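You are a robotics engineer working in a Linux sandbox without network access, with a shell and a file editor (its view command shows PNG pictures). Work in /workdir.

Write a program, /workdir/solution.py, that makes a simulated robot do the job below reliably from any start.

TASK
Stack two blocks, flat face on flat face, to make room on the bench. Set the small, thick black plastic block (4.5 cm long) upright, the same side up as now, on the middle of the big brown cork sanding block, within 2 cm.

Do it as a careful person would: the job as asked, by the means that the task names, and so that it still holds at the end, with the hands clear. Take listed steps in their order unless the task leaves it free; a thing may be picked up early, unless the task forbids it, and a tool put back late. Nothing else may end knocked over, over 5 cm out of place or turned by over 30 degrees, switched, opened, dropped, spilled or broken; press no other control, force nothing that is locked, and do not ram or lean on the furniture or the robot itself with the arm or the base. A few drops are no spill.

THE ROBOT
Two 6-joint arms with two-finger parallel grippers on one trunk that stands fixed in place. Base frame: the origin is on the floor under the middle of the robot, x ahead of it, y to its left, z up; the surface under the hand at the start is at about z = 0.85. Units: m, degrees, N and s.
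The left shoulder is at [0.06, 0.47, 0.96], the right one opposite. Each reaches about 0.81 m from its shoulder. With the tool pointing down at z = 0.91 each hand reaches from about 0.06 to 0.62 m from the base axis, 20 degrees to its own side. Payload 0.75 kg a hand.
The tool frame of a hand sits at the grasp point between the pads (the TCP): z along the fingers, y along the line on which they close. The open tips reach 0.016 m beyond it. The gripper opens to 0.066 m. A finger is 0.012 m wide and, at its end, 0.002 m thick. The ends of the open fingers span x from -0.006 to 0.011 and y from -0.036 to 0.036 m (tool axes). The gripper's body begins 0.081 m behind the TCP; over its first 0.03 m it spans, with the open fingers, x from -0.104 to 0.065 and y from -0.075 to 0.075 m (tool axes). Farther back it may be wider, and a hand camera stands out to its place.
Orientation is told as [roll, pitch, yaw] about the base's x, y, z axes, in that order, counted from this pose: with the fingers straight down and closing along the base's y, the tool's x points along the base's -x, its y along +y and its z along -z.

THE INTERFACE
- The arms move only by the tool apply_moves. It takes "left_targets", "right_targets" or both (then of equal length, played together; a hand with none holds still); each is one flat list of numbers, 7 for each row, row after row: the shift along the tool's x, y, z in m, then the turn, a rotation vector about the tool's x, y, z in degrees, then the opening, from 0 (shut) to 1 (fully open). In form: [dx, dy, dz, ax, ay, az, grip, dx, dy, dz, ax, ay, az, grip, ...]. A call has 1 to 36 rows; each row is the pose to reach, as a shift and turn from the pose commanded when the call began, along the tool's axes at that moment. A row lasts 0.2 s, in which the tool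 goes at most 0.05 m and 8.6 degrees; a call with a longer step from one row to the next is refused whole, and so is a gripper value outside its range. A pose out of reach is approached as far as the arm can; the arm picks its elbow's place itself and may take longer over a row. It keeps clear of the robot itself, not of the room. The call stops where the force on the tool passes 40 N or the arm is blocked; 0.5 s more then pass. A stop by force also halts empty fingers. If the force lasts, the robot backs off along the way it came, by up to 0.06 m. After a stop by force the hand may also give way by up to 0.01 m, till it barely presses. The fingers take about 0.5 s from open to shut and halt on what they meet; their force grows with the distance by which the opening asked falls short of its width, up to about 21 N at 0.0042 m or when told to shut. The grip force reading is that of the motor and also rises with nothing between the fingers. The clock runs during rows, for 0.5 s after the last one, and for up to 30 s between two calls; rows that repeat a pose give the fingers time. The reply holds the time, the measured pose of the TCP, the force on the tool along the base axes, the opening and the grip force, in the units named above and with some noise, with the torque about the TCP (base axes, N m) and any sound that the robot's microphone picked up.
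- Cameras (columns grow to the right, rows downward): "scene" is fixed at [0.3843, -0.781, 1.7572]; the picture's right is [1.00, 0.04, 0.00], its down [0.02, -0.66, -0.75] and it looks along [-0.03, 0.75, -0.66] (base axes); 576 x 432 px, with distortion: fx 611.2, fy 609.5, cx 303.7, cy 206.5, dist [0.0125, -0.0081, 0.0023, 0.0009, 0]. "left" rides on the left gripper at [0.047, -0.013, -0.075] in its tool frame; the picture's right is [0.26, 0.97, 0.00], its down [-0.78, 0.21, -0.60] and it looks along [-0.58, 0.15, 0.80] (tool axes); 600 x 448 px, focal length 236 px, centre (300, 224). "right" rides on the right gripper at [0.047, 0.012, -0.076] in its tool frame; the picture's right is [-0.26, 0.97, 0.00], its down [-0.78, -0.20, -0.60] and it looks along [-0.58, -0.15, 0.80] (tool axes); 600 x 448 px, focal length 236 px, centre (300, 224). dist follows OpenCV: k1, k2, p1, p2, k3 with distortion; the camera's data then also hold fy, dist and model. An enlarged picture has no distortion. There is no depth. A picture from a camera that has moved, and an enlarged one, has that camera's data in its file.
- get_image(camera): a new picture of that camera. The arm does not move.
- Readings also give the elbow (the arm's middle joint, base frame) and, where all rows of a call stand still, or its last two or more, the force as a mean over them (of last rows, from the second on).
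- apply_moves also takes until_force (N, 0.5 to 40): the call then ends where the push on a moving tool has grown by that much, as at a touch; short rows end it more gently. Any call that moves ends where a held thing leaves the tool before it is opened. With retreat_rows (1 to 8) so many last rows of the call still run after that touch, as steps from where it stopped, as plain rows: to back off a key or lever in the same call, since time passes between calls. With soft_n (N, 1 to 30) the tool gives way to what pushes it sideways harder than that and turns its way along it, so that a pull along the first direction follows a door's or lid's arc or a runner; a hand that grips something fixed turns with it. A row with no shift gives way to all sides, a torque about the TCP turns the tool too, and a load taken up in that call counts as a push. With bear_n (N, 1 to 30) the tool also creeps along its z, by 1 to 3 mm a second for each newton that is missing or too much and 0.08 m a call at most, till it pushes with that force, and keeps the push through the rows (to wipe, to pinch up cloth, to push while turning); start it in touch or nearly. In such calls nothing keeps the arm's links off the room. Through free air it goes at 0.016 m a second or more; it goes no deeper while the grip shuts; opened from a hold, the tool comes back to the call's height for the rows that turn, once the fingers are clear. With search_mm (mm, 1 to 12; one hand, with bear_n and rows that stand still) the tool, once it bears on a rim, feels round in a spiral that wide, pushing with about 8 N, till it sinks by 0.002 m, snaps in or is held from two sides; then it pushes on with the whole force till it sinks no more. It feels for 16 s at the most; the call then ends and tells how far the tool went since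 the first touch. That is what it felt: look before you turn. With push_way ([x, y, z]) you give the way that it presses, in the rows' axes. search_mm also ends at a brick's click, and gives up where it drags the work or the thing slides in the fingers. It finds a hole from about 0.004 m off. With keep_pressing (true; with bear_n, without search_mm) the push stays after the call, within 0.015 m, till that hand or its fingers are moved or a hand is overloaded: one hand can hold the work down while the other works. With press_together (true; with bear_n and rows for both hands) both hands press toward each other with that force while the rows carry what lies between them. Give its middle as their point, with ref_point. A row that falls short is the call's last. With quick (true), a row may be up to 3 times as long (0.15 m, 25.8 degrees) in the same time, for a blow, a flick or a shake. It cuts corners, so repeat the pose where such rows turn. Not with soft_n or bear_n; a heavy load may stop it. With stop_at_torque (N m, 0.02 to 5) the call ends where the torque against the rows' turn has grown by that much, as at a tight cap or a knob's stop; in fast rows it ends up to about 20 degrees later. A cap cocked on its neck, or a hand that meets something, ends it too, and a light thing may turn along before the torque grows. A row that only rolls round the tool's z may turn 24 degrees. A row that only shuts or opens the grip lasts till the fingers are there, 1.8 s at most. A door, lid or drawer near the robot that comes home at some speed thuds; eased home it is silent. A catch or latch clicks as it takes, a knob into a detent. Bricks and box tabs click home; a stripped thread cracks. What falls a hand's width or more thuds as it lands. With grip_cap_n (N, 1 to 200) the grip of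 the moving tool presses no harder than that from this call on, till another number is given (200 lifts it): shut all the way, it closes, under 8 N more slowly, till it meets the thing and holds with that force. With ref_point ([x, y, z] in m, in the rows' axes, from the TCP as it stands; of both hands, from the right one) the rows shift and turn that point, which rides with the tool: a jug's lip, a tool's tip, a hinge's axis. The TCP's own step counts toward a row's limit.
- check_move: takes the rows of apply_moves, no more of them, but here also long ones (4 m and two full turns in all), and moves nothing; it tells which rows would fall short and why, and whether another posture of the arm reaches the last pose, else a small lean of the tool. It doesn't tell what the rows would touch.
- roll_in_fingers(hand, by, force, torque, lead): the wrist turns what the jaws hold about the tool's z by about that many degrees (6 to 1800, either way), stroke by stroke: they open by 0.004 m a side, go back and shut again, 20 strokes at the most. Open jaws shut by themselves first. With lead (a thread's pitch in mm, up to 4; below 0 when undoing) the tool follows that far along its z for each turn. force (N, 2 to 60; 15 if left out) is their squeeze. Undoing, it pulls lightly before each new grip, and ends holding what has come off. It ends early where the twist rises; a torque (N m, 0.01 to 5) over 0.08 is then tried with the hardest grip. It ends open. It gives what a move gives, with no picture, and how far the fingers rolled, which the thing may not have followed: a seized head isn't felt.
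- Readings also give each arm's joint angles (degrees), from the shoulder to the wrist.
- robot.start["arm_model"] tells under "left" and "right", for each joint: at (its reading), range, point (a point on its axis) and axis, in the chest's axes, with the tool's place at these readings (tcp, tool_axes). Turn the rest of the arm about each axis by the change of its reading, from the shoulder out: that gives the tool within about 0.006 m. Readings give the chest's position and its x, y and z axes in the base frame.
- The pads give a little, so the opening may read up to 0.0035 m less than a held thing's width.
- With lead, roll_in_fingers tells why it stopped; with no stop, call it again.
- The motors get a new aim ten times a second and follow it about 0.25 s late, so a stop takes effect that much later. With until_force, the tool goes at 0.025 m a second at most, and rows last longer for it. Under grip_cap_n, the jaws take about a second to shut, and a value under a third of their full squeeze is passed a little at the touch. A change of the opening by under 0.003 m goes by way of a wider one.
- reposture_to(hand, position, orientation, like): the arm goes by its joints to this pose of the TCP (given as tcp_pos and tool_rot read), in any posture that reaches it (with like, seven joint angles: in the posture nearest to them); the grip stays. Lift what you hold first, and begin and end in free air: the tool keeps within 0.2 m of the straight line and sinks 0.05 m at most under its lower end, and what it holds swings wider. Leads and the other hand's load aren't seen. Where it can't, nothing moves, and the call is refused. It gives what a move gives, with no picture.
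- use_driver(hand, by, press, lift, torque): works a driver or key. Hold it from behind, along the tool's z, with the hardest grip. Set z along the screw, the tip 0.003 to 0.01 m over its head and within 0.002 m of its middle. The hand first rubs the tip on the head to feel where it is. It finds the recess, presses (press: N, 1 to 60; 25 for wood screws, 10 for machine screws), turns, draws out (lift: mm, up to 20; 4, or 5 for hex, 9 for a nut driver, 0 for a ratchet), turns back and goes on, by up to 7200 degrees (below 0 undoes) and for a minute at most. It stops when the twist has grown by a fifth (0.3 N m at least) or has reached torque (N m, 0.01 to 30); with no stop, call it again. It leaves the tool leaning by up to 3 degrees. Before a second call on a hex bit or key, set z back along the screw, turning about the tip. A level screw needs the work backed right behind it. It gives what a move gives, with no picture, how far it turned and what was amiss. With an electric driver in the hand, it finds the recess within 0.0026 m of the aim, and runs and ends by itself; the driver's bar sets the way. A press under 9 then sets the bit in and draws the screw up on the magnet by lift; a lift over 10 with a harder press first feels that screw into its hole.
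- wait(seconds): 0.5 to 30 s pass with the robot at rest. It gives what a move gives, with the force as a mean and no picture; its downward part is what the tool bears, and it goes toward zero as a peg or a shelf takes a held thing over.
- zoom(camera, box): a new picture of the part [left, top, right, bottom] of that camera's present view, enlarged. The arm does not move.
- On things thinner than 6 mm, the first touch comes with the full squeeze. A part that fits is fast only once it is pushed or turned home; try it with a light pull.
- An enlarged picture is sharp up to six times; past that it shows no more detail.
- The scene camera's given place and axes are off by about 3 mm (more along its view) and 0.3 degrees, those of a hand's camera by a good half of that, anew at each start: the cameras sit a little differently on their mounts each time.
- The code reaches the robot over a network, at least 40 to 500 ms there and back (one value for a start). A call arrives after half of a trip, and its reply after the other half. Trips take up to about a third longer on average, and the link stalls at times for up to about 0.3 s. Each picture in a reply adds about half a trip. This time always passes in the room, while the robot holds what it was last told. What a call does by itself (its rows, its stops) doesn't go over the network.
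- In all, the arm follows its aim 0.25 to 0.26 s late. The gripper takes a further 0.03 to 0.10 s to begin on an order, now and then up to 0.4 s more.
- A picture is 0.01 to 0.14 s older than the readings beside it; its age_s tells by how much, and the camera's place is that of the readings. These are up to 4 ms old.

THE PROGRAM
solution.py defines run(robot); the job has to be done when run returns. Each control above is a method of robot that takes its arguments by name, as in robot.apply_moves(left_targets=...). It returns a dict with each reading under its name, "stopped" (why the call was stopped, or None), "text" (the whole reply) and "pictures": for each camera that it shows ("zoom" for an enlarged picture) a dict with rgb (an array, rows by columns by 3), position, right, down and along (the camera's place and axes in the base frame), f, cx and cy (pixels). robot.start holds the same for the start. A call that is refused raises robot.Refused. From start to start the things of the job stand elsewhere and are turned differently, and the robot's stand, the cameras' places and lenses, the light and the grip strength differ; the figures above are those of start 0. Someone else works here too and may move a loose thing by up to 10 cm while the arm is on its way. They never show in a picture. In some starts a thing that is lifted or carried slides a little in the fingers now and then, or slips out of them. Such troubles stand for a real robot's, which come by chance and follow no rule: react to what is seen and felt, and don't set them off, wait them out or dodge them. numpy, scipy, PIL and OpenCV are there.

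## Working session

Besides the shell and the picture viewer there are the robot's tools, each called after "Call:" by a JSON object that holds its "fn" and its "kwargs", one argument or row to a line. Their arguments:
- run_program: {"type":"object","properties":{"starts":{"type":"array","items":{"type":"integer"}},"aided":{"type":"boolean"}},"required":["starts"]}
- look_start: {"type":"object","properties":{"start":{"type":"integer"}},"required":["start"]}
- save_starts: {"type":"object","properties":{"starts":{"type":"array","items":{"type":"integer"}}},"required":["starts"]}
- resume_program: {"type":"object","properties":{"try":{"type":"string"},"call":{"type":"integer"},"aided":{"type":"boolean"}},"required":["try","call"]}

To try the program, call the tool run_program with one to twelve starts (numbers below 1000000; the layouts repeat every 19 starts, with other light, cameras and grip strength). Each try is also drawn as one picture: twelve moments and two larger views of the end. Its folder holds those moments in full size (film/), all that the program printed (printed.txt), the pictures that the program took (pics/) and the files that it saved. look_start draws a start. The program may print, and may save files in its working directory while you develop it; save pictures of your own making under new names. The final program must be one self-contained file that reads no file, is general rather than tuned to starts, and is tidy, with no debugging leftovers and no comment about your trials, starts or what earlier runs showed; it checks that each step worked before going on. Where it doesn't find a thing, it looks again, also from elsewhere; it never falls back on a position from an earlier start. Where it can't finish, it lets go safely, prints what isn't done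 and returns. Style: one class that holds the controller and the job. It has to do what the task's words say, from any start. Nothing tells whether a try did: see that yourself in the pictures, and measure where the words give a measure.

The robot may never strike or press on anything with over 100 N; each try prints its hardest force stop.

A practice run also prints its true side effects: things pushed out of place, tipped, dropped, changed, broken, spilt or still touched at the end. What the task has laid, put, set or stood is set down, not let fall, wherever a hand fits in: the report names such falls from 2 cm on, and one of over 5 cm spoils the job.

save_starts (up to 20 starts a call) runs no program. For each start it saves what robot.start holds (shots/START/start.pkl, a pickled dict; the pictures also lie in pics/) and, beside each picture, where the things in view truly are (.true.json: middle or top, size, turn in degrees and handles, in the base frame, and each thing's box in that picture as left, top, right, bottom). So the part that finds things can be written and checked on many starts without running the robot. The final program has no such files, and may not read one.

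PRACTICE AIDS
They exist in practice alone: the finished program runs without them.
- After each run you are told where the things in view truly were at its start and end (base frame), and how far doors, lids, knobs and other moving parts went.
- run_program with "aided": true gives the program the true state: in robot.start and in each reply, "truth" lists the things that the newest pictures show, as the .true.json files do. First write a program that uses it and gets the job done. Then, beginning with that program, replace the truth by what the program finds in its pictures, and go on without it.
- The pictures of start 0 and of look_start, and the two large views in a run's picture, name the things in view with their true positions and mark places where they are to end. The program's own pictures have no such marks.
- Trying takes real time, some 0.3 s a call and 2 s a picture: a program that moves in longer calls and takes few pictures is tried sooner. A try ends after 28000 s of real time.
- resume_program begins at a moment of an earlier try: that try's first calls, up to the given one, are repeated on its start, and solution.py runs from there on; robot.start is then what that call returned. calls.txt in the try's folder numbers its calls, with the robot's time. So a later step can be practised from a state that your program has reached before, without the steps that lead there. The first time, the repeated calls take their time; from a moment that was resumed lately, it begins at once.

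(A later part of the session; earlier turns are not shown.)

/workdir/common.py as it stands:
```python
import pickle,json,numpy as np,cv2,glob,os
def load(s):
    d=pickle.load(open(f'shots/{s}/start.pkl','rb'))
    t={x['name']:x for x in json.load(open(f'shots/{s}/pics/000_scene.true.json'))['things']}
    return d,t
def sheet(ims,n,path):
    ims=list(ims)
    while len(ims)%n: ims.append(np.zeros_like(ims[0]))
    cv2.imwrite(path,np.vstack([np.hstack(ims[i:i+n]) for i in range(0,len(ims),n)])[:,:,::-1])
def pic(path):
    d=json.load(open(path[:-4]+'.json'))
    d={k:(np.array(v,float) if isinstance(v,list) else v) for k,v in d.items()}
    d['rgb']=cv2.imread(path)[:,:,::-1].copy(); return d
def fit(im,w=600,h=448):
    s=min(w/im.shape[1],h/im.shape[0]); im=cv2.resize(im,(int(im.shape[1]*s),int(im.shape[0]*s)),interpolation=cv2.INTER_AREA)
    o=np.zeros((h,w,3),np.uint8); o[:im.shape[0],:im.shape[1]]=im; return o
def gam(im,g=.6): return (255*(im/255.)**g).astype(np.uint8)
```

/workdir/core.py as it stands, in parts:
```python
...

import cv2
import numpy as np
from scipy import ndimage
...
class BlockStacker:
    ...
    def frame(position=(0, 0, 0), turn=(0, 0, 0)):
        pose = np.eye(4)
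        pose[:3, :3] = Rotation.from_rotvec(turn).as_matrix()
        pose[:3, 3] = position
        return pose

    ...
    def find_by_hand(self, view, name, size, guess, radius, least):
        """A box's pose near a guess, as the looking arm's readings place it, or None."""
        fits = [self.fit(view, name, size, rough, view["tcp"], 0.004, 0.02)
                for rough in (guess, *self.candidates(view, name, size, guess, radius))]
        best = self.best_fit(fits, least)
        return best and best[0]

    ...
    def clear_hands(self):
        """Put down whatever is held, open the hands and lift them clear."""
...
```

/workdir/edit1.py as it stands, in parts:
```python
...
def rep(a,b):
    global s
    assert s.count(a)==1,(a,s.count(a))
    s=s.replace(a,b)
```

```bash
cd /workdir && sed -n '431,$p' core.py
```

```text
                    raise RuntimeError("the block slipped out")
            if self.reading["stopped"]:
                return False
        return True

    def steer(self, hand, goal, stride, pace=1.0):
        """Go along a straight line with commands that lead each joint by its drag.

        The joints turn slower at long reach, where their friction reads as a
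        large force on the tool.
        """
        if self.stretch(hand, goal) > FULL_REACH:
            self.reach_margin += 0.01
            raise RuntimeError(f"the {hand} arm cannot reach that far")
        commands = []
        for pose in self.line(self.forward(hand, self.aim[hand])[0], goal, stride * pace, 6):
            turn = self.inverse(hand, pose, self.aim[hand]) - self.aim[hand]
            most = pace * np.interp(self.stretch(hand, pose), [0.45, EASY_REACH], np.radians([12, 3]))
            count = int(abs(turn[:3]).max() / most) + 1
            drag = np.choose(turn > 0, self.drag[hand])
            for _ in range(count):
                self.aim[hand] += turn / count
                self.lead[hand] += (drag - self.lead[hand]) * np.minimum(abs(turn) / count / 0.003, 1)
                commands.append(self.forward(hand, self.aim[hand] + self.lead[hand])[0])
            self.last_turn[hand] = turn
        return self.send(hand, commands + commands[-1:])

    def move(self, hand, goal, stride=0.03):
        """Move through free air, and learn the joints' drag from where it ends."""
        if not (self.steer(hand, goal, stride) or self.steer(hand, goal, stride, pace=0.3)):
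            raise RuntimeError(f"the {hand} arm is held up")
        self.anchor(hand)
        if goal[2, 3] < TRAVEL_HEIGHT - 0.01:
            for joint in np.flatnonzero(abs(self.last_turn[hand]) > 0.003):
                index = int(self.last_turn[hand][joint] > 0), joint
                felt = np.clip(self.lead[hand][joint] - JOINT_DRAG[index], -0.02, 0.02)
                self.drag[hand][index] += 0.7 * (JOINT_DRAG[index] + felt - self.drag[hand][index])

    def settle(self, hand, goal, tolerance=0.003):
        """Move to a pose and correct until the readings agree with it."""
        for _ in range(4):
            if np.linalg.norm(self.tool(hand)[:3, 3] - goal[:3, 3]) < tolerance:
                return
            self.move(hand, goal, stride=0.012)
        if np.linalg.norm(self.tool(hand)[:3, 3] - goal[:3, 3]) > tolerance + 0.006:
            raise RuntimeError(f"the {hand} hand did not get to its place")

    def touch_down(self, hand, expected):
        """Lower the hand until it stops following, then take the push off.

        A halt well above the expected height has to last longer to count.
        Returns how far above that height the hand ended.
        """
        start = self.tool(hand)
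        heights = [start[2, 3]]
        for level in np.arange(start[2, 3] - 0.002, expected - 0.025, -0.002):
            if not self.steer(hand, self.raised(start, level - start[2, 3]), 0.01):
                break
            heights.append(self.tool(hand)[2, 3])
            patience = 3 if heights[-1] < expected + 0.008 else 5
            if len(heights) > patience and heights[-1 - patience] - heights[-1] < 0.0005 * patience:
                break
        lead = (self.lead[hand] + self.drag[hand].mean(0)) / 2
        self.anchor(hand)
        self.send(hand, [self.forward(hand, self.aim[hand] + lead)[0]])
        self.anchor(hand)
        return heights[-1] - expected

    def set_fingers(self, hand, opening):
        self.held.pop(hand, None)
        self.refuge.pop(hand, None)
        self.opening[hand] = opening
        self.send(hand, [self.command[hand]] * 3)

    def grips(self, hand, width):
        return abs(self.reading[f"{hand}_finger_gap"] - width + 0.001) < 0.005

    def travel(self, hand, goal):
        """Go to a pose by way of a height that clears the things on the bench."""
        over = [self.raised(pose, max(TRAVEL_HEIGHT - pose[2, 3], 0)) for pose in (self.tool(hand), goal)]
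        before = self.tool(hand)
        for pose in (*over, goal):
            if not np.allclose(pose, before):
                self.move(hand, self.within_reach(hand, pose))
            before = pose

    def within_reach(self, hand, tool):
        """The pose, drawn level toward the shoulder as far as the arm needs."""
        inward = (self.shoulder(hand) - tool[:3, 3]) * (1, 1, 0)
        excess = max(self.stretch(hand, tool) - (FULL_REACH - 0.01), 0)
        return self.frame(1.2 * excess * inward / np.linalg.norm(inward)) @ tool

    def park(self, hand):
        """Fold the arm up by its shoulder, where it hides the least of the bench."""
        def distance_of_shadow(spot):
            arm = np.array([spot, spot + (0, 0, 0.2)]) - self.scene_eye
            shadow = self.scene_eye + arm * (BENCH - self.scene_eye[2]) / np.minimum(arm[:, 2:], -0.01)
            return min(np.linalg.norm(shadow - WORK_AREA, axis=1).min(), WORK_RADIUS)

        spots = [self.shoulder(hand) + (0.21 * np.cos(angle), 0.21 * np.sin(angle), 0.13)
                 for angle in SIDES[hand] * np.radians([-25, 15, 55])]
        spot = max(spots, key=distance_of_shadow)
        if np.linalg.norm(self.tool(hand)[:3, 3] - spot) > 0.04:
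            self.leave_by_gate(hand)
            self.move(hand, self.frame(spot) @ FINGERS_DOWN)

    def leave_by_gate(self, hand):
        """Go to the pose between an arm's parking places and the work area."""
        gate = self.shoulder(hand) + (0.2, -0.2 * SIDES[hand], 0.12)
        self.travel(hand, self.frame(gate) @ FINGERS_DOWN)

    # ---------------------------------------------------------------- planning

    def grip_pose(self, site, tilt, back=0.0):
        """The tool with its fingertips on a site, leaning along the site's x."""
        lowest = FINGER_TIP * np.cos(tilt) + 0.006 * abs(np.sin(tilt))
        lean = self.frame((-0.005 * np.sin(tilt), 0, lowest), (0, -tilt, 0))
        return site @ lean @ self.frame((0, 0, back)) @ FINGERS_DOWN

    def carry_pose(self, site, tilt, setback=0.0):
        """The tool holding the block just clear of a site, or of a place short of it."""
        tool = self.grip_pose(site @ self.frame((-setback, 0, 0)), tilt)
        return self.raised(tool, CARRY_CLEARANCE + self.sag)

    def strain(self, hand, site, tilt):
        """Cost of gripping at a site: zero within easy reach, infinite beyond reach."""
        stretch = self.stretch(hand, self.raised(self.grip_pose(site, tilt), 0.02))
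        if stretch > FULL_REACH - 0.003:
            return np.inf
        return (max(stretch + self.reach_margin - EASY_REACH, 0) / 0.016) ** 3

    def turned_to_reach(self, hand, site, heading, tilt):
        """The site, turned from this heading no farther than the arm needs."""
        outward = site[:3, 3] - self.shoulder(hand)
        swing = (np.arctan2(outward[1], outward[0]) - heading + np.pi) % (2 * np.pi) - np.pi
        options = [self.facing(site, heading + part * swing) for part in np.linspace(0, 1, 6)]
        for part, option in zip(np.linspace(1, 0, 6), options):
            relaxed = self.stretch(hand, self.grip_pose(option, tilt)) < EASY_REACH
            if relaxed and abs(part * swing) < np.radians(75):
                return option
        return options[-1]

    def crowding(self, tool, opening):
        """Cost of how deep the fingers and the hand would stick in other things."""
        hull = [(x * (0.006 + 0.55 * up), side * (opening / 2 + y * (0.002 + 0.5 * up)), FINGER_TIP - up)
                for up in (0, 0.012, 0.024, 0.036) for x in (-1, 0, 1) for side in (-1, 1) for y in (0, 1)]
        hull += [(0.06, y, -0.075) for y in (-0.02, 0, 0.02)]
        points = np.array(hull) @ tool[:3, :3].T + tool[:3, 3]
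        cost = 0.0
        for slack, weight in ((0.003, 150), (0.008, 40)):
            nearby = points[:, None, :2] + slack * np.array([(1, 0), (-1, 0), (0, 1), (0, -1)])
            index = np.moveaxis((nearby - self.cells[0, 0, :2]) / CELL, -1, 0)
            heights = ndimage.map_coordinates(self.heights, index, order=1).max(1)
            cost += weight * max((heights + BENCH - points[:, 2]).max(), 0)
        return cost

    def failures_at(self, pose):
        return [grasp for grasp in self.failed_grasps if self.apart(grasp["site"], pose) < 0.012]

    def grasps(self, block):
        """Every way to grip the block at this pose, each with its cost."""
        length, breadth = self.size["block"][:2]
        for hand in SIDES:
            outward = block[:3, 3] - self.shoulder(hand)
            for quarter in range(4):
                turn = self.frame(turn=(0, 0, quarter * np.pi / 2))
                site = block @ turn
                if site[:3, 0] @ outward < -0.1 * np.linalg.norm(outward):
                    continue
                width = length if quarter % 2 else breadth
                failures = sum(failed["hand"] == hand and failed["site"][:3, 0] @ site[:3, 0] > 0.7
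                               for failed in self.failures_at(block))
                for tilt in np.linspace(0, MOST_TILT, 11):
                    tool = self.grip_pose(site, tilt)
                    squeeze, opening = min(
                        (self.crowding(tool, gap) + 0.008 / (gap - width), gap)
                        for gap in np.minimum(width + np.array([0.014, 0.02, 0.034]), FULL_OPENING))
                    cost = (self.strain(hand, site, tilt) + squeeze + (tilt / 0.55) ** 4
                            + quarter % 2 + 0.7 * failures)
                    if np.isfinite(cost):
                        yield dict(cost=cost, hand=hand, site=site, turn=turn, width=width,
                                   opening=opening, tilt=tilt, goal_tilt=tilt, on_cork=False)

    def free_site(self, near, hands, reach):
        """A free place on the bench near a pose, within this reach of these arms."""
        room = ndimage.distance_transform_edt(self.heights == 0) * CELL
        farthest = np.max([np.linalg.norm((self.cells - self.shoulder(hand))[..., :2], axis=-1)
                           for hand in hands], 0)
        way = np.linalg.norm(self.cells - near[:3, 3], axis=-1)
        cost = 12 * np.maximum(0.075 - room, 0) + 6 * np.maximum(farthest - reach, 0) + way
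        return self.frame(self.cells[np.unravel_index(cost.argmin(), cost.shape)])

    def stacking_plans(self, block):
        """Every way to take the block from this pose straight to the cork."""
        top = self.cork_top(self.seen["cork"])
        for grasp in self.grasps(block):
            goal = self.turned_to_reach(grasp["hand"], top, self.heading(grasp["site"]), grasp["tilt"])
            cost = grasp["cost"] + self.strain(grasp["hand"], goal, grasp["tilt"])
            yield dict(grasp, cost=cost, goal=goal, on_cork=True)

    def relay_plans(self, block):
        """Every way to put the block where a second grasp takes it to the cork."""
        spot, grasps = self.free_site(block, SIDES, 0.59), list(self.grasps(block))
        for heading in np.radians([-40, -20, 0, 20, 40]):
            goal = self.facing(spot, heading)
            onward = min((plan["cost"] for plan in self.stacking_plans(goal)), default=np.inf)
            for grasp in grasps:
                cost = grasp["cost"] + self.strain(grasp["hand"], goal, grasp["tilt"]) + onward + 1
                yield dict(grasp, cost=cost, goal=goal)

    def righting_plans(self, block):
        """Every way to tip the toppled block far enough to settle on its underside."""
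        underside = block[:3, 1] * np.sign(block[:3, 1] @ self.underside)
        spots = {hand: self.free_site(block, [hand], 0.52) for hand in SIDES}
        for grasp in self.grasps(block):
            hand, site = grasp["hand"], grasp["site"]
            way = round(site[:3, 0] @ underside)
            tilt = grasp["tilt"] - way * np.radians(45)
            if way and -0.3 < tilt < MOST_TILT + 0.01:
                goal = self.turned_to_reach(hand, spots[hand], self.heading(site), tilt)
                cost = grasp["cost"] + self.strain(hand, goal, tilt)
                yield dict(grasp, cost=cost, goal=goal, goal_tilt=tilt)

    def plan(self):
        block = self.seen["block"]
        if self.size["block"] is BLOCK:
            plans = [*self.stacking_plans(block), *self.relay_plans(block)]
        else:
            plans = self.righting_plans(block)
        plans = [plan for plan in plans if np.isfinite(plan["cost"])]
        if not plans:
            raise RuntimeError("the blocks are out of reach")
        return min(plans, key=lambda plan: plan["cost"])

    # ----------------------------------------------------------------- the job

    def look_down_on(self, hand, spot, height):
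        self.travel(hand, self.grip_pose(self.frame((*spot[:2], BENCH)), 0.2, height))
        return self.look(hand)

    def find_on_cork(self, view):
        """The block's pose on the cork, from a hand's view that shows both; else None."""
        cork = self.find_by_hand(view, "cork", CORK, self.seen["cork"], 0.05, 0.5)
        if cork is None:
            return None
        block = self.find_by_hand(view, "block", BLOCK, self.cork_top(cork), 0.05, 0.7)
        if block is None:
            return None
        return self.levelled(self.seen["cork"] @ np.linalg.inv(cork) @ block, CORK[2])

    def search_by_hand(self, name):
        """Look over the bench with the hand cameras, first where the thing last was."""
        spots = [WORK_AREA + (x, y, 0) for y in (0.06, -0.06, 0.2, -0.2) for x in (-0.06, 0.08)]
        if name in self.last_place:
            spots.insert(0, np.append(self.last_place[name][:2, 3], BENCH))
        for spot in spots:
            hand = "left" if spot[1] > 0 else "right"
            self.bring_out(hand)
            view = self.look_down_on(hand, spot, 0.15)
            pose = self.find_on_cork(view) if name == "block" else None
            if pose is not None:
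                return pose, BLOCK
            for size in self.possible_sizes(name):
                pose = self.find_by_hand(view, name, size, self.frame(spot), 0.16, 0.7)
                if pose is not None:
                    close = self.look_down_on(hand, pose[:3, 3], 0.1)
                    pose = self.find_by_hand(close, name, size, self.levelled(pose, 0), 0.03, 0.7)
                if pose is not None:
                    return self.levelled(pose, 0), size
        raise RuntimeError(f"the {name} is nowhere to be seen")

    def bring_out(self, hand):
        """Park the other arm and unfold this one."""
        self.park("left" if hand == "right" else "right")
        if self.apart(self.tool(hand), self.frame(self.shoulder(hand))) < 0.25:
            self.leave_by_gate(hand)

    def survey(self):
        """With the arms out of the way, locate both blocks and the clutter."""
        for hand in SIDES:
            self.park(hand)
        view = self.look("scene")
        cork = self.find_in_scene(view, "cork")
        self.seen["cork"] = self.last_place["cork"] = (cork or self.search_by_hand("cork"))[0]
        # Both come from one kind of camera, so that their errors cancel.
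        found = cork and self.find_in_scene(view, "block")
        trusted = found and len(self.failures_at(found[0])) < 3
        block, size = found if trusted else self.search_by_hand("block")
        if size is not BLOCK and self.size["block"] is BLOCK:
            # A block that topples turns its underside toward where it came from.
            self.underside = self.last_place["block"][:3, 3] - block[:3, 3]
        self.seen["block"] = self.last_place["block"] = block
        self.size["block"] = size
        self.cork_pixels = self.silhouette(view, CORK, self.seen["cork"]) & (view["cork"][0] < -0.2)
        self.map_heights(view)

    def sight_block(self, plan, site):
        """The site under the block, corrected by the hand's camera."""
        view = self.look(plan["hand"])
        guess = self.levelled(site @ plan["turn"], site[2, 3] - BENCH)
        block = self.find_by_hand(view, "block", self.size["block"], guess, 0.045, 0.5)
        if block is None:
            raise RuntimeError("the block is no longer where it was")
        found = block @ plan["turn"]
        if found[:3, 0] @ site[:3, 0] < 0:
            found = found @ self.frame(turn=(0, 0, np.pi))
        if self.apart(found, site) > 0.035 or found[:3, 0] @ site[:3, 0] < 0.95:
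            raise RuntimeError("the block has been moved")
        return found

    def measure_sag(self, plan):
        """How far the held block has slid below the fingertips; a safe figure if unseen."""
        site = self.tool(plan["hand"]) @ np.linalg.inv(self.grip_pose(np.eye(4), plan["tilt"]))
        view, size = self.look(plan["hand"]), self.size["block"]
        guesses = [self.raised(site @ plan["turn"], -slide) for slide in (0, 0.008)]
        fits = [self.fit(view, "block", size, guess, site[:3, 3], 0.003, 0.1) for guess in guesses]
        pose, matched, _ = max(fits, key=lambda fit: fit[1])
        lowest = self.corners(size, np.linalg.inv(site) @ pose)[:, 2].min()
        return np.clip(-lowest - 0.003, 0, 0.014) if matched > 0.5 else 0.006

    def pick(self, plan):
        """Close in on the block by sight, feel for the surface beside it and grip it."""
        hand, site, tilt = plan["hand"], plan["site"], plan["tilt"]
        self.bring_out(hand)
        self.travel(hand, self.grip_pose(site, tilt, 0.09))
        site = self.sight_block(plan, site)
        self.move(hand, self.within_reach(hand, self.grip_pose(site, tilt, 0.042 / np.cos(tilt))), stride=0.015)
        site = self.sight_block(plan, site)
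        self.check_cork()
        self.set_fingers(hand, plan["opening"])
        grip = self.grip_pose(site, tilt)
        self.settle(hand, self.raised(self.grip_pose(site, tilt, 0.015), 0.01), 0.0025)
        self.move(hand, self.raised(grip, 0.009), stride=0.006)
        if abs(self.touch_down(hand, grip[2, 3])) > 0.011:
            raise RuntimeError("the fingers did not get down beside the block")
        self.set_fingers(hand, 0.0)
        if not self.grips(hand, plan["width"]):
            raise RuntimeError("the fingers missed the block")
        self.held[hand] = plan["width"]
        return self.tool(hand) @ np.linalg.inv(self.grip_pose(np.eye(4), tilt))

    def clear_way(self, start, end):
        """The share of the way that is free at its start's level, and the height after that."""
        length = max(self.apart(start, end), 1e-6)
        way = (end[:2, 3] - start[:2, 3]) / length
        offsets = self.cells[..., :2] - start[:2, 3]
        ahead, aside = offsets @ way, abs(offsets @ (-way[1], way[0]))
        in_way = (ahead > 0.01) & (ahead < length + 0.04) & (aside < 0.04) & (self.heights > 0.006)
        free = np.clip(ahead[in_way].min(initial=np.inf) - 0.06, 0, length)
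        return free / length, max(BENCH + self.heights[in_way].max(initial=0), start[2, 3], end[2, 3])

    def carry(self, plan, site):
        """Carry the block to above the goal, no higher than the things on the way need."""
        hand, start, end = plan["hand"], plan["site"], plan["goal"]
        goal = end.copy()
        goal[:3, :3] = site[:3, :3] @ start[:3, :3].T @ end[:3, :3]
        goal[:3, 3] += site[:3, 3] - start[:3, 3]
        free, high = self.clear_way(start, end)
        self.sag = 0.0
        first = self.carry_pose(site, plan["tilt"])
        last = self.carry_pose(goal, plan["goal_tilt"], VIEWING_SETBACK if plan["on_cork"] else 0.0)
        shift, turn = self.between(first, self.raised(last, start[2, 3] - end[2, 3]))
        foot = first @ self.frame(shift * free, turn * free)
        self.move(hand, first, stride=0.006)
        self.settle(hand, first, 0.005)
        if free > 0:
            self.move(hand, self.within_reach(hand, foot), stride=0.02)
        if free < 1:
            self.sag = self.measure_sag(plan)
            crest = self.within_reach(hand, self.raised(foot, high + self.sag - start[2, 3]))
            self.settle(hand, crest, 0.004)
            self.check_cork()
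            self.refuge[hand] = crest
            over = self.within_reach(hand, self.raised(last, high + self.sag - end[2, 3]))
            self.move(hand, over, stride=0.02)
        return goal

    def sight_cork(self, plan, goal):
        """The goal, shifted to the middle of the cork's top by the hand's camera."""
        hand, turn = plan["hand"], self.heading(self.seen["cork"]) - self.heading(plan["goal"])
        guess = goal @ self.frame((0, 0, -CORK[2]), (0, 0, turn))
        cork = self.find_by_hand(self.look(hand), "cork", CORK, guess, 0.13, 0.3)
        if cork is None:
            return None
        return self.frame(np.append(self.cork_top(cork)[:2, 3] - goal[:2, 3], 0)) @ goal

    def centre_on_cork(self, plan, goal):
        """Bring the held block over the middle of the cork."""
        hand, tilt = plan["hand"], plan["tilt"]
        for _ in range(4):
            found = self.sight_cork(plan, goal)
            if found is None:
                break
            if self.apart(found, goal) < 0.02:
                self.settle(hand, self.carry_pose(found, tilt), 0.004)
                return found
            goal = found
            self.move(hand, self.carry_pose(goal, tilt, VIEWING_SETBACK), stride=0.012)
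        raise RuntimeError("the cork is no longer where it was")

    def set_down(self, plan, goal):
        """Lower the block until it rests and let go."""
        hand, rest = plan["hand"], self.grip_pose(goal, plan["goal_tilt"])
        self.move(hand, self.raised(rest, self.sag + 0.007), stride=0.005)
        if abs(self.touch_down(hand, rest[2, 3] + self.sag)) > 0.017:
            raise RuntimeError("the block did not come to rest where it should")
        self.let_go(hand)

    def let_go(self, hand):
        """Open just enough not to drag what the fingertips touch."""
        self.set_fingers(hand, min(self.reading[f"{hand}_finger_gap"] + 0.009, FULL_OPENING))

    def withdraw(self, hand):
        """Draw the fingers back and up, and open them once they are clear."""
        if self.opening[hand] == 0:
            self.let_go(hand)
        back = self.raised(self.tool(hand) @ self.frame((0, 0, -0.03)), 0.03)
        self.move(hand, self.within_reach(hand, back), stride=0.01)
        self.opening[hand] = FULL_OPENING
        self.travel(hand, self.raised(back, max(TRAVEL_HEIGHT - back[2, 3], 0)))

    def put_back(self, hand):
        """Set the held block down where it last was over a free, flat surface."""
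        refuge = self.refuge.pop(hand, None)
        if refuge is not None:
            lifted = self.raised(self.tool(hand), max(refuge[2, 3] - self.tool(hand)[2, 3], 0))
            self.settle(hand, self.within_reach(hand, lifted), 0.005)
            self.move(hand, refuge, stride=0.02)
        self.touch_down(hand, BENCH + FINGER_TIP)

    def clear_hands(self):
        """Put down whatever is held, open the hands and lift them clear."""
        for hand in SIDES:
            if hand not in self.command:
                self.reset_command(hand)
            if hand in self.held:
                self.put_back(hand)
            if self.tool(hand)[2, 3] < TRAVEL_HEIGHT - 0.03:
                self.withdraw(hand)
                self.reset_command(hand)

    def stack_offset(self):
        """How far the block is from the cork's middle; infinite unless flat on it."""
        block, top = self.seen["block"], self.cork_top(self.seen["cork"])
        stacked = self.size["block"] is BLOCK and abs(block[2, 3] - top[2, 3]) < 0.01
        return self.apart(block, top) if stacked else np.inf

    def transfer(self, plan):
        """Take the block to the plan's goal."""
        self.failed_grasps.append(plan)
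        site = self.pick(plan)
        self.failed_grasps.pop()
        goal = self.carry(plan, site)
        if plan["on_cork"]:
            goal = self.centre_on_cork(plan, goal)
        self.set_down(plan, goal)
        self.times_stacked += plan["on_cork"]
        self.underside = plan["goal"][:3, :3] @ plan["site"][:3, :3].T @ self.underside

    def run(self):
        """Look and act in turns until the stack is seen to be right."""
        for rounds_left in range(ROUNDS, -1, -1):
            try:
                self.clear_hands()
                self.survey()
                exacting = rounds_left and self.times_stacked < 2
                if self.stack_offset() < (WANTED_OFFSET if exacting else ALLOWED_OFFSET):
                    for hand in SIDES:
                        self.park(hand)
                    print(f"Done: the block lies {1000 * self.stack_offset():.0f} mm from the cork's middle.")
                    return
                if rounds_left:
                    self.transfer(self.plan())
            except (RuntimeError, self.robot.Refused) as trouble:
                print(f"Setback: {trouble}.")
        print("Not done: the black block was not seen on the middle of the cork block.")


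def run(robot):
    BlockStacker(robot).run()
```

```bash
cd /workdir && cat dbg.py && echo ------- && cat mkfault.py && echo ------ && cat edit1.py && echo ----- && cat summ.py && ls runs | tail -20
```

```text
# ---- development tracing ----
import functools as _ft, time as _time
import pickle as _pk
_TR={}; _N=[0]
def _f(x):
    if isinstance(x,np.ndarray) and x.shape==(4,4):
        T=x@FINGERS_DOWN if x[2,2]<0 else x
        return '[%.1f %.1f %.1f|%.1f %.1f %.1f]'%(*(x[:3,3]*1000),*Rotation.from_matrix(T[:3,:3]).as_euler('xyz',degrees=True))
    if isinstance(x,dict): return 'view' if 'rgb' in x else '{'+' '.join(k+'='+_f(v) for k,v in x.items())+'}'
    if isinstance(x,(list,tuple)): return '('+' '.join(_f(v) for v in x)+')'
    if isinstance(x,np.ndarray): return str(np.round(x*1000)) if x.shape==(3,) else '~'
    if isinstance(x,float): return '%.3f'%x
    return str(x)
def _log(s):
    with open('trace.txt','a') as f: f.write(s+'\n')
def _wrap(name):
    fn=getattr(BlockStacker,name,None)
    if fn is None: return
    @_ft.wraps(fn)
    def w(self,*a,**k):
        try: r=fn(self,*a,**k)
        except Exception as e:
            _log('%.1f %s RAISED %s'%(self.reading['time'],name,e)); raise
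        t=self.reading['time']
        if name in('steer','set_fingers'):
            h=a[0]; T=self.tool(h)
            err=np.round((T[:3,3]-a[1][:3,3])*1000,1) if name=='steer' else ''
            _log('%.1f  %s %s at %s err %s F %s gap %.1f/%.0f'%(t,name,h[0],_f(T),err,self.reading[h+'_wrist_force'],1000*self.reading[h+'_finger_gap'],self.reading[h+'_grasp_force']))
        elif name=='fit': _log('%.1f   fit %s %s'%(t,a[1],_f(r)))
        else: _log('%.1f %s %s -> %s'%(t,name,' '.join(x for x in a if isinstance(x,str)),_f(r)))
        if name in('find_by_hand','find_in_scene','fit'):
            strip=lambda x:('view',x['n']) if isinstance(x,dict) else x
            with open('finds.pkl','ab') as f: _pk.dump(dict(name=name,a=[strip(x) for x in a],k=k,r=r,truth=dict(_TR),seen=dict(self.seen),reading={k:v for k,v in self.reading.items() if k not in('pictures','truth','text')}),f)
        if name=='plan':
            im=cv2.applyColorMap(np.uint8(self.heights/.04*255),cv2.COLORMAP_VIRIDIS)
            for T,c in((r['site'],(0,0,255)),(r['goal'],(255,255,255))):
                i,j=((T[:2,3]-self.cells[0,0,:2])/CELL).astype(int); cv2.circle(im,(int(j),int(i)),3,c,-1)
            cv2.imwrite('map_%03d.png'%t,im)
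        return r
    setattr(BlockStacker,name,w)
for _n in 'steer set_fingers fit find_in_scene find_by_hand search_by_hand plan touch_down pick carry centre_on_cork set_down clear_hands stack_offset sight_cork sight_block check_cork put_back measure_sag'.split(): _wrap(_n)
_look=BlockStacker.look
def _look2(self,c):
    v=_look(self,c)
    if c=='scene' and self.cork_pixels is not None: _log('   uncovered %d of %d'%((v['bare']&self.cork_pixels).sum(),self.cork_pixels.sum()))
    return v
BlockStacker.look=_look2
_run=run
def run(robot):
    class P:
        last=_TR
        def __getattr__(s,n):
            v=getattr(robot,n)
            if n in('start','Refused'): return v
            def call(**k):
                r=v(**k)
                for p in (r.get('pictures') or {}).values(): p['n']=_N[0]; _log('   pic %d %s'%(_N[0],k.get('camera'))); _N[0]+=1
                if r.get('stopped'): _log('STOPPED %s'%r['stopped'])
                ex=[x for x in r if not x.startswith(('left','right','chest','time','truth','stopped','text','pictures','taken')) and 'times;' not in x and x!='stops so far']
                if ex: _log('EXTRA %s'%{x:r[x] for x in ex})
                for t in r.get('truth') or []:
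                    if t['name'] in('droop block','sanding block'):
                        d=(t['centre'],t['yaw'],t['tilt'])
                        if s.last.get(t['name'])!=d: _log('    TRUTH %s %s'%(t['name'],d)); s.last[t['name']]=d
                return r
            return call
    _run(P())
-------
import sys
from common import *
table={}
for a in sys.argv[1:]:
    s,f=a.split('='); t=load(int(s)%19)[1]; table[tuple(t['droop block']['centre'][:2])]=f
src=open('core.py').read()+open('dbg.py').read()+'''
_TABLE=%r
_run2=run
def run(robot):
    c=[t for t in robot.start['truth'] if t['name']=='droop block'][0]['centre']
    k=min(_TABLE,key=lambda k:np.hypot(k[0]-c[0],k[1]-c[1]))
    kind,*arg=(_TABLE[k] if np.hypot(k[0]-c[0],k[1]-c[1])<.004 else 'none').split(','); arg=list(map(float,arg)); todo=[1]
    B=BlockStacker
    if kind=='edge':
        cc=B.centre_on_cork
        def f(self,plan,goal):
            goal=cc(self,plan,goal)
            if not todo: return goal
            todo.pop(); h=plan['hand']; self.look(h)
            (cx,cy,_),cyaw,_t=_TR['sanding block']; (bx,by,_),_,_=_TR['droop block']
            a=np.radians(cyaw+arg[0]); d=(0.055 if arg[0]%%180==0 else 0.031)+arg[1]/1000
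            off=np.array([cx-bx+d*np.cos(a),cy-by+d*np.sin(a),0])
            self.settle(h,self.within_reach(h,self.frame(off)@self.tool(h)),0.003)
            self.let_go(h); self.dropped=True; _log('FAULT dropped %%s'%%(_TR['droop block'],))
            raise RuntimeError('injected drop')
        B.centre_on_cork=f
    if kind=='off':
        cc=B.centre_on_cork
        def f(self,plan,goal):
            goal=cc(self,plan,goal)
            if todo: todo.pop(); goal=self.frame((arg[0]/1e3,arg[1]/1e3,0))@goal; self.settle(plan['hand'],self.carry_pose(goal,plan['tilt']))
            return goal
        B.centre_on_cork=f
    if kind=='cork':
        pl=B.plan
        def f(self):
            p=pl(self)
            if todo and p['on_cork']: todo.pop(); p['goal']=self.frame((arg[0]/1e3,arg[1]/1e3,0))@p['goal']; _log('FAULT goal shifted')
            return p
        B.plan=f
    if kind in('noblock','nocork'):
        fs=B.find_in_scene
        B.find_in_scene=lambda self,view,name: None if name==kind[2:] else fs(self,view,name)
    _run2(robot)
'''%table
open('solution.py','w').write(src)
------
import re
s=open('core.py').read()
def method(name,new):
    global s
    m=re.search(r'(    @staticmethod\n)?    def %s\(.*?(?=\n\n(    (def |@|# ---)|\ndef ))'%name,s,re.S)
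    assert m,name
    s=s[:m.start()]+new.strip('\n')+s[m.end():]
def rep(a,b):
    global s
    assert s.count(a)==1,(a,s.count(a))
    s=s.replace(a,b)
-----
import re,glob,sys,numpy as np
for run in sorted(glob.glob(sys.argv[1])):
    T=open(run+'/trace.txt').read(); o=[]; best=None; B=None
    for l in T.split('\n'):
        if m:=re.search(r'TRUTH droop block (.*)',l): B=eval(m[1])
        if 'pic ' in l: best=None
        if m:=re.search(r'  fit \w+ .*\] ([\d.]+) ([\d.]+)\)',l):
            c=(float(m[1]),float(m[2])); best=c if best is None or c[0]-c[1]>best[0]-best[1] else best
        if m:=re.search(r'plan  -> .*cost=([\d.]+) hand=(\w).* width=([\d.]+) opening=([\d.]+) tilt=([-\d.]+) goal_tilt=([-\d.]+) on_cork=(\w)',l): o.append('\n   PLAN@%s %s c%.1f w%d/%d t%d>%d %s'%(l.split('.')[0],m[2],float(m[1]),float(m[3])*1e3,float(m[4])*1e3,round(float(m[5])*57.3),round(float(m[6])*57.3),m[7]))
        if m:=re.search(r'(find_by_hand|find_in_scene) (\w+) -> (None)?',l): o.append('%s%s%s:%s'%('S' if 'scene' in m[1] else 'h',m[2][0],'X' if m[3] else '','%d/%d'%(best[0]*100,best[1]*100) if best else ''))
        if m:=re.search(r'uncovered (\d+) of (\d+)',l): o.append('u%d%%'%(100*int(m[1])/max(int(m[2]),1)))
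        if m:=re.search(r'(touch_down|measure_sag) \w* -> ([-\d.]+)',l): o.append('%s%+d'%({'t':'td','m':'sag'}[m[1][0]],float(m[2])*1e3))
        if m:=re.search(r'(pick|carry|centre_on_cork|set_down|clear_hands|plan|search_by_hand) RAISED (.*)',l): o.append('!!'+m[2]+' '+str(B))
        if 'STOPPED' in l and 'left the tool' not in l: o.append('!!STOP')
        if 'FAULT' in l: o.append(l.strip())
        if 'set_down  ->' in l: o.append('z%d t%d'%(B[0][2]*1000,B[2]))
    print(run[5:],' '.join(o))
006_start12
006_start13
006_start14
006_start15
006_start16
006_start17
006_start18
006_start9
007_start1
007_start16
007_start19
007_start21
007_start24
007_start26
008_start15
008_start16
008_start17
008_start24
008_start26
008_start6
```

```bash
cd /workdir && cp core.py core_v3.py && cat > e20.py <<'EOF'
exec(open('edit1.py').read())
rep("pose = self.find_by_hand(view, name, size, self.frame(spot), 0.16, 0.7)","pose = self.find_by_hand(view, name, size, self.frame(spot), 0.16, 0.6)")
rep("import cv2\n","from contextlib import suppress\n\nimport cv2\n")
rep('''        print("Not done: the black block was not seen on the middle of the cork block.")''','''        with suppress(RuntimeError, self.robot.Refused):
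            self.clear_hands()
        print("Not done: the black block was not seen on the middle of the cork block.")''')
open('core.py','w').write(s)
EOF
python e20.py
python - <<'EOF'
s=open('/workdir/mkfault.py').read()
s=s.replace("    if kind=='cork':\n","""    if kind=='abort':
        cc=B.centre_on_cork
        def f(self,plan,goal):
            if todo: todo.pop(); raise RuntimeError('injected abort')
            return cc(self,plan,goal)
        B.centre_on_cork=f
    if kind=='abort0':
        ck=B.check_cork
        def f(self):
            if todo and self.held: todo.pop(); raise RuntimeError('injected abort')
            return ck(self)
        B.check_cork=f
    if kind=='cork':
""")
open('/workdir/mkfault.py','w').write(s)
EOF
python mkfault.py 3=noblock 5=abort 7=abort0 12=abort 9=noblock && awk 'length>100' core.py
```

```text
        points = (middles + BEVEL * normals)[:, :, None] + (along * half)[:, None] * spacing[:, None]
            most = pace * np.interp(self.stretch(hand, pose), [0.45, EASY_REACH], np.radians([12, 3]))
                self.lead[hand] += (drag - self.lead[hand]) * np.minimum(abs(turn) / count / 0.003, 1)
        over = [self.raised(pose, max(TRAVEL_HEIGHT - pose[2, 3], 0)) for pose in (self.tool(hand), goal)]
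            shadow = self.scene_eye + arm * (BENCH - self.scene_eye[2]) / np.minimum(arm[:, 2:], -0.01)
        hull = [(x * (0.006 + 0.55 * up), side * (opening / 2 + y * (0.002 + 0.5 * up)), FINGER_TIP - up)
                for up in (0, 0.012, 0.024, 0.036) for x in (-1, 0, 1) for side in (-1, 1) for y in (0, 1)]
            goal = self.turned_to_reach(grasp["hand"], top, self.heading(grasp["site"]), grasp["tilt"])
        self.move(hand, self.within_reach(hand, self.grip_pose(site, tilt, 0.042 / np.cos(tilt))), stride=0.015)
        return free / length, max(BENCH + self.heights[in_way].max(initial=0), start[2, 3], end[2, 3])
                    print(f"Done: the block lies {1000 * self.stack_offset():.0f} mm from the cork's middle.")
```

Call:
{"fn": "run_program", "kwargs": {
  "starts": [3,5,7,12,9],
  "aided": true
}}

```text
start 3: the program ran to its end; ended at 202 s after 132 calls; force stops 0; side effects: none; picture: runs/009_start3/film.png
truly, at the start (base frame, m): droop block middle [0.395, -0.075, 0.858], turned -90.0 degrees; sanding block middle [0.447, 0.121, 0.865], turned -144.0 degrees; pliers handle middle [0.389, 0.342, 0.858], turned to 0.0 degrees (shut 0.0, open 32.0); pliers middle [0.396, 0.373, 0.857], turned -153.0 degrees; hex driver middle [0.589, 0.317, 0.859], turned 1.0 degrees; body clip middle [0.431, 0.454, 0.914], turned -65.0 degrees; right body post middle [0.435, 0.455, 0.909], turned to -0.0 degrees (shut -90.0, open 90.0); pack C connector middle [0.656, -0.061, 0.879], turned to -0.0 degrees (shut 0.0, open 40.0); nylon spacer middle [0.623, 0.264, 0.852], turned -86.0 degrees; battery pack middle [0.656, -0.047, 0.869], turned -90.0 degrees; charging lead plug middle [0.665, -0.173, 0.853], turned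 0.0 degrees; right front axle middle [0.372, 0.503, 0.896], turned to -0.0 degrees (shut 0.0, open 360.0); front wheel middle [0.378, 0.503, 0.896], turned -86.0 degrees; left body post middle [0.526, 0.459, 0.909], turned to -0.0 degrees (shut -90.0, open 90.0)
truly, at the end (base frame, m): droop block middle [0.445, 0.12, 0.888], turned -114.0 degrees; sanding block middle [0.447, 0.121, 0.865], turned -144.0 degrees; body clip middle [0.431, 0.454, 0.914], turned -65.0 degrees; front wheel middle [0.378, 0.503, 0.896], turned -86.0 degrees; pliers middle [0.396, 0.373, 0.857], turned -153.0 degrees; right body post middle [0.435, 0.455, 0.909], turned to -0.0 degrees (shut -90.0, open 90.0); pliers handle middle [0.389, 0.342, 0.858], turned to 0.0 degrees (shut 0.0, open 32.0); right front battery strap middle [0.399, 0.59, 0.895], turned -90.0 degrees; right battery plug middle [0.394, 0.61, 0.907], turned 4.0 degrees; body clip middle [0.524, 0.463, 0.914], turned -144.0 degrees; left body post middle [0.526, 0.459, 0.909], turned to -0.0 degrees (shut -90.0, open 90.0); pack A connector middle [0.393, 0.634, 0.907], turned to -0.0 degrees (shut 0.0, open 40.0); battery pack middle [0.388, 0.648, 0.9], turned -86.0 degrees; right rear battery strap middle [0.393, 0.683, 0.896], turned -90.0 degrees; hex driver middle [0.589, 0.317, 0.859], turned 1.0 degrees; model car middle [0.484, 0.619, 0.936], turned -90.0 degrees
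truly, parts that move: pliers handle turns from 0 (shut) to 32 (open) degrees: 0 at the start, 0 to 0 on the way, 0 at the end; right body post turns from -90 (shut) to 90 (open) degrees: -0 at the start, -0 to -0 on the way, -0 at the end; pack C connector turns from 0 (shut) to 40 (open) degrees: -0 at the start, -0 to -0 on the way, -0 at the end; right front axle turns from 0 (shut) to 360 (open) degrees: -0 at the start, -0 to -0 on the way, -0 at the end; left body post turns from -90 (shut) to 90 (open) degrees: -0 at the start, -0 to -0 on the way, -0 at the end; pack A connector turns from 0 (shut) to 40 (open) degrees: -0 at the start, -0 to -0 on the way, -0 at the end; left steering knuckle turns from -14 (shut) to 14 (open) degrees: 0 at the start, 0 to 0 on the way, 0 at the end; pack D connector turns from 0 (shut) to 40 (open) degrees: -0 at the start, -0 to -0 on the way, -0 at the end
Setback: the block is no longer where it was.
Done: the block lies 0 mm from the cork's middle.

start 5: the program ran to its end; ended at 145 s after 124 calls; force stops 0; side effects: none; picture: runs/009_start5/film.png
truly, at the start (base frame, m): droop block middle [0.472, -0.2, 0.858], turned -90.0 degrees; sanding block middle [0.382, 0.061, 0.865], turned -146.0 degrees; pliers handle middle [0.289, 0.292, 0.858], turned to 0.0 degrees (shut 0.0, open 32.0); hex driver middle [0.489, 0.267, 0.859], turned 1.0 degrees; pliers middle [0.296, 0.323, 0.857], turned -153.0 degrees; nylon spacer middle [0.523, 0.214, 0.852], turned -86.0 degrees; pack C connector middle [0.556, -0.111, 0.879], turned to -0.0 degrees (shut 0.0, open 40.0); charging lead plug middle [0.565, -0.223, 0.853], turned 0.0 degrees; battery pack middle [0.556, -0.097, 0.869],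 turned -90.0 degrees; body clip middle [0.331, 0.404, 0.914], turned -65.0 degrees; right body post middle [0.335, 0.405, 0.909], turned to -0.0 degrees (shut -90.0, open 90.0); left body post middle [0.426, 0.409, 0.909], turned to -0.0 degrees (shut -90.0, open 90.0); red charging lead middle [0.623, -0.315, 0.853]; black charging lead middle [0.626, -0.308, 0.854]; pack D connector middle [0.656, -0.111, 0.879], turned to -0.0 degrees (shut 0.0, open 40.0); hook and loop roll middle [0.618, 0.254, 0.856], turned -86.0 degrees
truly, at the end (base frame, m): droop block middle [0.382, 0.06, 0.888], turned -32.0 degrees; sanding block middle [0.382, 0.061, 0.865], turned -146.0 degrees; body clip middle [0.331, 0.404, 0.914], turned -65.0 degrees; right body post middle [0.335, 0.405, 0.909], turned to -0.0 degrees (shut -90.0, open 90.0); front wheel middle [0.278, 0.453, 0.896], turned -86.0 degrees; right steering knuckle middle [0.284, 0.453, 0.896], turned to 0.0 degrees (shut -14.0, open 14.0); pliers middle [0.296, 0.323, 0.857], turned -153.0 degrees; right front battery strap middle [0.299, 0.54, 0.895], turned -90.0 degrees; pliers handle middle [0.289, 0.292, 0.858], turned to 0.0 degrees (shut 0.0, open 32.0); left body post middle [0.426, 0.409, 0.909], turned to -0.0 degrees (shut -90.0, open 90.0); pack A connector middle [0.293, 0.584, 0.907], turned to -0.0 degrees (shut 0.0, open 40.0); battery pack middle [0.288, 0.598, 0.9], turned -87.0 degrees; model car middle [0.384, 0.569, 0.936], turned -90.0 degrees; right rear battery strap middle [0.293, 0.633, 0.896], turned -90.0 degrees; front wheel middle [0.481, 0.465, 0.896], turned 94.0 degrees; car stand middle [0.372, 0.568, 0.863], turned -90.0 degrees
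truly, parts that move: pliers handle turns from 0 (shut) to 32 (open) degrees: 0 at the start, 0 to 0 on the way, 0 at the end; pack C connector turns from 0 (shut) to 40 (open) degrees: -0 at the start, -0 to -0 on the way, -0 at the end; right body post turns from -90 (shut) to 90 (open) degrees: -0 at the start, -0 to -0 on the way, -0 at the end; left body post turns from -90 (shut) to 90 (open) degrees: -0 at the start, -0 to -0 on the way, -0 at the end; pack D connector turns from 0 (shut) to 40 (open) degrees: -0 at the start, -0 to -0 on the way, -0 at the end; right steering knuckle turns from -14 (shut) to 14 (open) degrees: 0 at the start, 0 to 0 on the way, 0 at the end; pack A connector turns from 0 (shut) to 40 (open) degrees: -0 at the start, -0 to -0 on the way, -0 at the end
Setback: injected abort.
Done: the block lies 1 mm from the cork's middle.

start 7: the program ran to its end; ended at 165 s after 115 calls; force stops 0; side effects: none; picture: runs/009_start7/film.png
truly, at the start (base frame, m): droop block middle [0.419, -0.036, 0.858], turned -90.0 degrees; sanding block middle [0.348, 0.095, 0.865], turned 174.0 degrees; pliers handle middle [0.289, 0.292, 0.858], turned to 0.0 degrees (shut 0.0, open 32.0); pliers middle [0.296, 0.323, 0.857], turned -153.0 degrees; hex driver middle [0.489, 0.267, 0.859], turned 1.0 degrees; right body post middle [0.335, 0.405, 0.909], turned to -0.0 degrees (shut -90.0, open 90.0); pack C connector middle [0.556, -0.111, 0.879], turned to -0.0 degrees (shut 0.0, open 40.0); battery pack middle [0.556, -0.097, 0.869], turned -90.0 degrees; front wheel middle [0.278, 0.453, 0.896], turned -86.0 degrees; charging lead plug middle [0.565, -0.223, 0.853], turned 0.0 degrees; hook and loop roll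 middle [0.618, 0.254, 0.856], turned -86.0 degrees; front wheel middle [0.481, 0.466, 0.896], turned 94.0 degrees; red battery lead middle [0.294, 0.529, 0.908]; pack D connector middle [0.656, -0.111, 0.879], turned to -0.0 degrees (shut 0.0, open 40.0); battery pack middle [0.656, -0.097, 0.869], turned -90.0 degrees
truly, at the end (base frame, m): droop block middle [0.35, 0.093, 0.888], turned -48.0 degrees; sanding block middle [0.348, 0.095, 0.865], turned 174.0 degrees; right body post middle [0.335, 0.405, 0.909], turned to -0.0 degrees (shut -90.0, open 90.0); front wheel middle [0.278, 0.453, 0.896], turned -86.0 degrees; red battery lead middle [0.294, 0.529, 0.908]; right front battery strap middle [0.299, 0.54, 0.895], turned -90.0 degrees; right battery plug middle [0.294, 0.56, 0.907], turned 4.0 degrees; pliers middle [0.296, 0.323, 0.857], turned -153.0 degrees; pliers handle middle [0.289, 0.292, 0.858], turned to 0.0 degrees (shut 0.0, open 32.0); pack A connector middle [0.293, 0.584, 0.907], turned to -0.0 degrees (shut 0.0, open 40.0); battery pack middle [0.288, 0.598, 0.9], turned -86.0 degrees; model car middle [0.384, 0.569, 0.936], turned -90.0 degrees; right rear battery strap middle [0.293, 0.633, 0.896], turned -90.0 degrees; front wheel middle [0.481, 0.466, 0.896], turned 94.0 degrees; car stand middle [0.372, 0.568, 0.863], turned -90.0 degrees; hex driver middle [0.489, 0.267, 0.859], turned 1.0 degrees
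truly, parts that move: pliers handle turns from 0 (shut) to 32 (open) degrees: 0 at the start, 0 to 0 on the way, 0 at the end; right body post turns from -90 (shut) to 90 (open) degrees: -0 at the start, -0 to -0 on the way, -0 at the end; pack C connector turns from 0 (shut) to 40 (open) degrees: -0 at the start, -0 to -0 on the way, -0 at the end; pack D connector turns from 0 (shut) to 40 (open) degrees: -0 at the start, -0 to -0 on the way, -0 at the end; pack A connector turns from 0 (shut) to 40 (open) degrees: -0 at the start, -0 to -0 on the way, -0 at the end
Setback: injected abort.
Done: the block lies 3 mm from the cork's middle.

start 12: the program ran to its end; ended at 219 s after 157 calls; force stops 0; side effects: none; picture: runs/009_start12/film.png
truly, at the start (base frame, m): droop block middle [0.542, -0.018, 0.858], turned -90.0 degrees; sanding block middle [0.455, 0.167, 0.865], turned -36.0 degrees; pliers handle middle [0.339, 0.392, 0.858], turned to 0.0 degrees (shut 0.0, open 32.0); pliers middle [0.346, 0.423, 0.857], turned -153.0 degrees; hex driver middle [0.539, 0.367, 0.859], turned 1.0 degrees; body clip middle [0.381, 0.504, 0.914], turned -65.0 degrees; right body post middle [0.385, 0.505, 0.909], turned to -0.0 degrees (shut -90.0, open 90.0); nylon spacer middle [0.573, 0.314, 0.852], turned -86.0 degrees; pack C connector middle [0.606, -0.011, 0.879], turned to -0.0 degrees (shut 0.0, open 40.0); battery pack middle [0.606, 0.003, 0.869], turned -90.0 degrees; charging lead plug middle [0.615, -0.123, 0.853], turned 0.0 degrees; front wheel middle [0.328, 0.553, 0.896], turned -86.0 degrees; hook and loop roll middle [0.668, 0.354, 0.856], turned -86.0 degrees; red charging lead middle [0.673, -0.215, 0.853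]; black charging lead middle [0.676, -0.208, 0.854]; pack D connector middle [0.706, -0.011, 0.879], turned to -0.0 degrees (shut 0.0, open 40.0)
truly, at the end (base frame, m): droop block middle [0.454, 0.17, 0.888], turned -87.0 degrees; sanding block middle [0.455, 0.172, 0.865], turned -35.0 degrees; pliers middle [0.346, 0.423, 0.857], turned -153.0 degrees; pliers handle middle [0.339, 0.392, 0.858], turned to 0.0 degrees (shut 0.0, open 32.0); hex driver middle [0.539, 0.367, 0.859], turned 1.0 degrees; steering wheel middle [0.616, -0.444, 1.002], turned to 0.0 degrees (shut 0.0, open 35.0); model car middle [0.434, 0.669, 0.936], turned -90.0 degrees; nylon spacer middle [0.573, 0.314, 0.852], turned -86.0 degrees; transmitter power switch middle [0.657, -0.383, 1.042], slid to 0.0 (shut 0.0, open 0.008); steering trim knob middle [0.657, -0.432, 1.043], turned to -0.0 degrees (shut -90.0, open 90.0); throttle trigger middle [0.66, -0.391, 0.951], turned to -0.0 degrees (shut 0.0, open 24.0); radio transmitter middle [0.66, -0.418, 0.966], turned -90.0 degrees
truly, parts that move: pliers handle turns from 0 (shut) to 32 (open) degrees: 0 at the start, 0 to 0 on the way, 0 at the end; right body post turns from -90 (shut) to 90 (open) degrees: -0 at the start, -0 to -0 on the way, -0 at the end; pack C connector turns from 0 (shut) to 40 (open) degrees: -0 at the start, -0 to -0 on the way, -0 at the end; pack D connector turns from 0 (shut) to 40 (open) degrees: -0 at the start, -0 to -0 on the way, -0 at the end; left steering knuckle turns from -14 (shut) to 14 (open) degrees: 0 at the start, 0 to 0 on the way, 0 at the end; steering wheel turns from 0 (shut) to 35 (open) degrees: 0 at the start, 0 to 0 on the way, 0 at the end; transmitter power switch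 slides from 0 (shut) to 8 (open) mm: 0 at the start, 0 to 0 on the way, 0 at the end; charger start key slides from 0 (shut) to 2 (open) mm: -0 at the start, -0 to -0 on the way, -0 at the end
Setback: injected abort.
Done: the block lies 2 mm from the cork's middle.

start 9: the program ran to its end; ended at 117 s after 72 calls; force stops 0; side effects: none; picture: runs/009_start9/film.png
truly, at the start (base frame, m): droop block middle [0.356, -0.121, 0.858], turned -90.0 degrees; sanding block middle [0.418, 0.028, 0.865], turned 70.0 degrees; hex driver middle [0.489, 0.267, 0.859], turned 1.0 degrees; pliers handle middle [0.289, 0.292, 0.858], turned to 0.0 degrees (shut 0.0, open 32.0); nylon spacer middle [0.523, 0.214, 0.852], turned -86.0 degrees; pliers middle [0.296, 0.323, 0.857], turned -153.0 degrees; pack C connector middle [0.556, -0.111, 0.879], turned to -0.0 degrees (shut 0.0, open 40.0); battery pack middle [0.556, -0.097, 0.869], turned -90.0 degrees; charging lead plug middle [0.565, -0.223, 0.853], turned 0.0 degrees; hook and loop roll middle [0.618, 0.254, 0.856], turned -86.0 degrees; pack D connector middle [0.656, -0.111, 0.879], turned to -0.0 degrees (shut 0.0, open 40.0); front wheel middle [0.481, 0.466, 0.896], turned 94.0 degrees; battery pack middle [0.656, -0.097, 0.869], turned -90.0 degrees; black charging lead middle [0.626, -0.308, 0.854]; red charging lead middle [0.623, -0.315, 0.853]; transmitter power switch middle [0.607, -0.483, 1.042], slid to 0.0 (shut 0.0, open 0.008)
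truly, at the end (base frame, m): droop block middle [0.418, 0.028, 0.888], turned -105.0 degrees; sanding block middle [0.418, 0.029, 0.865], turned 70.0 degrees; model car middle [0.384, 0.569, 0.936], turned -90.0 degrees; front wheel middle [0.481, 0.466, 0.896], turned 94.0 degrees; steering wheel middle [0.566, -0.544, 1.002], turned to 0.0 degrees (shut 0.0, open 35.0); work mat middle [0.538, 0.605, 0.851], turned -90.0 degrees; transmitter power switch middle [0.607, -0.483, 1.042], slid to 0.0 (shut 0.0, open 0.008); hex driver middle [0.489, 0.267, 0.859], turned 1.0 degrees; steering trim knob middle [0.607, -0.532, 1.043], turned to -0.0 degrees (shut -90.0, open 90.0); throttle trigger middle [0.61, -0.491, 0.951], turned to -0.0 degrees (shut 0.0, open 24.0); radio transmitter middle [0.61, -0.518, 0.966], turned -90.0 degrees; charging lead plug middle [0.565, -0.223, 0.853], turned 0.0 degrees
truly, parts that move: pliers handle turns from 0 (shut) to 32 (open) degrees: 0 at the start, 0 to 0 on the way, 0 at the end; pack C connector turns from 0 (shut) to 40 (open) degrees: -0 at the start, -0 to -0 on the way, -0 at the end; pack D connector turns from 0 (shut) to 40 (open) degrees: -0 at the start, -0 to -0 on the way, -0 at the end; transmitter power switch slides from 0 (shut) to 8 (open) mm: 0 at the start, 0 to 0 on the way, 0 at the end; steering wheel turns from 0 (shut) to 35 (open) degrees: 0 at the start, 0 to 0 on the way, 0 at the end; throttle trigger turns from 0 (shut) to 24 (open) degrees: -0 at the start, -0 to -0 on the way, -0 at the end; left body post turns from -90 (shut) to 90 (open) degrees: -0 at the start, -0 to -0 on the way, -0 at the end; charger mode switch slides from 0 (shut) to 14 (open) mm: 0 at the start, 0 to 0 on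 the way, 0 at the end
Done: the block lies 1 mm from the cork's middle.
```

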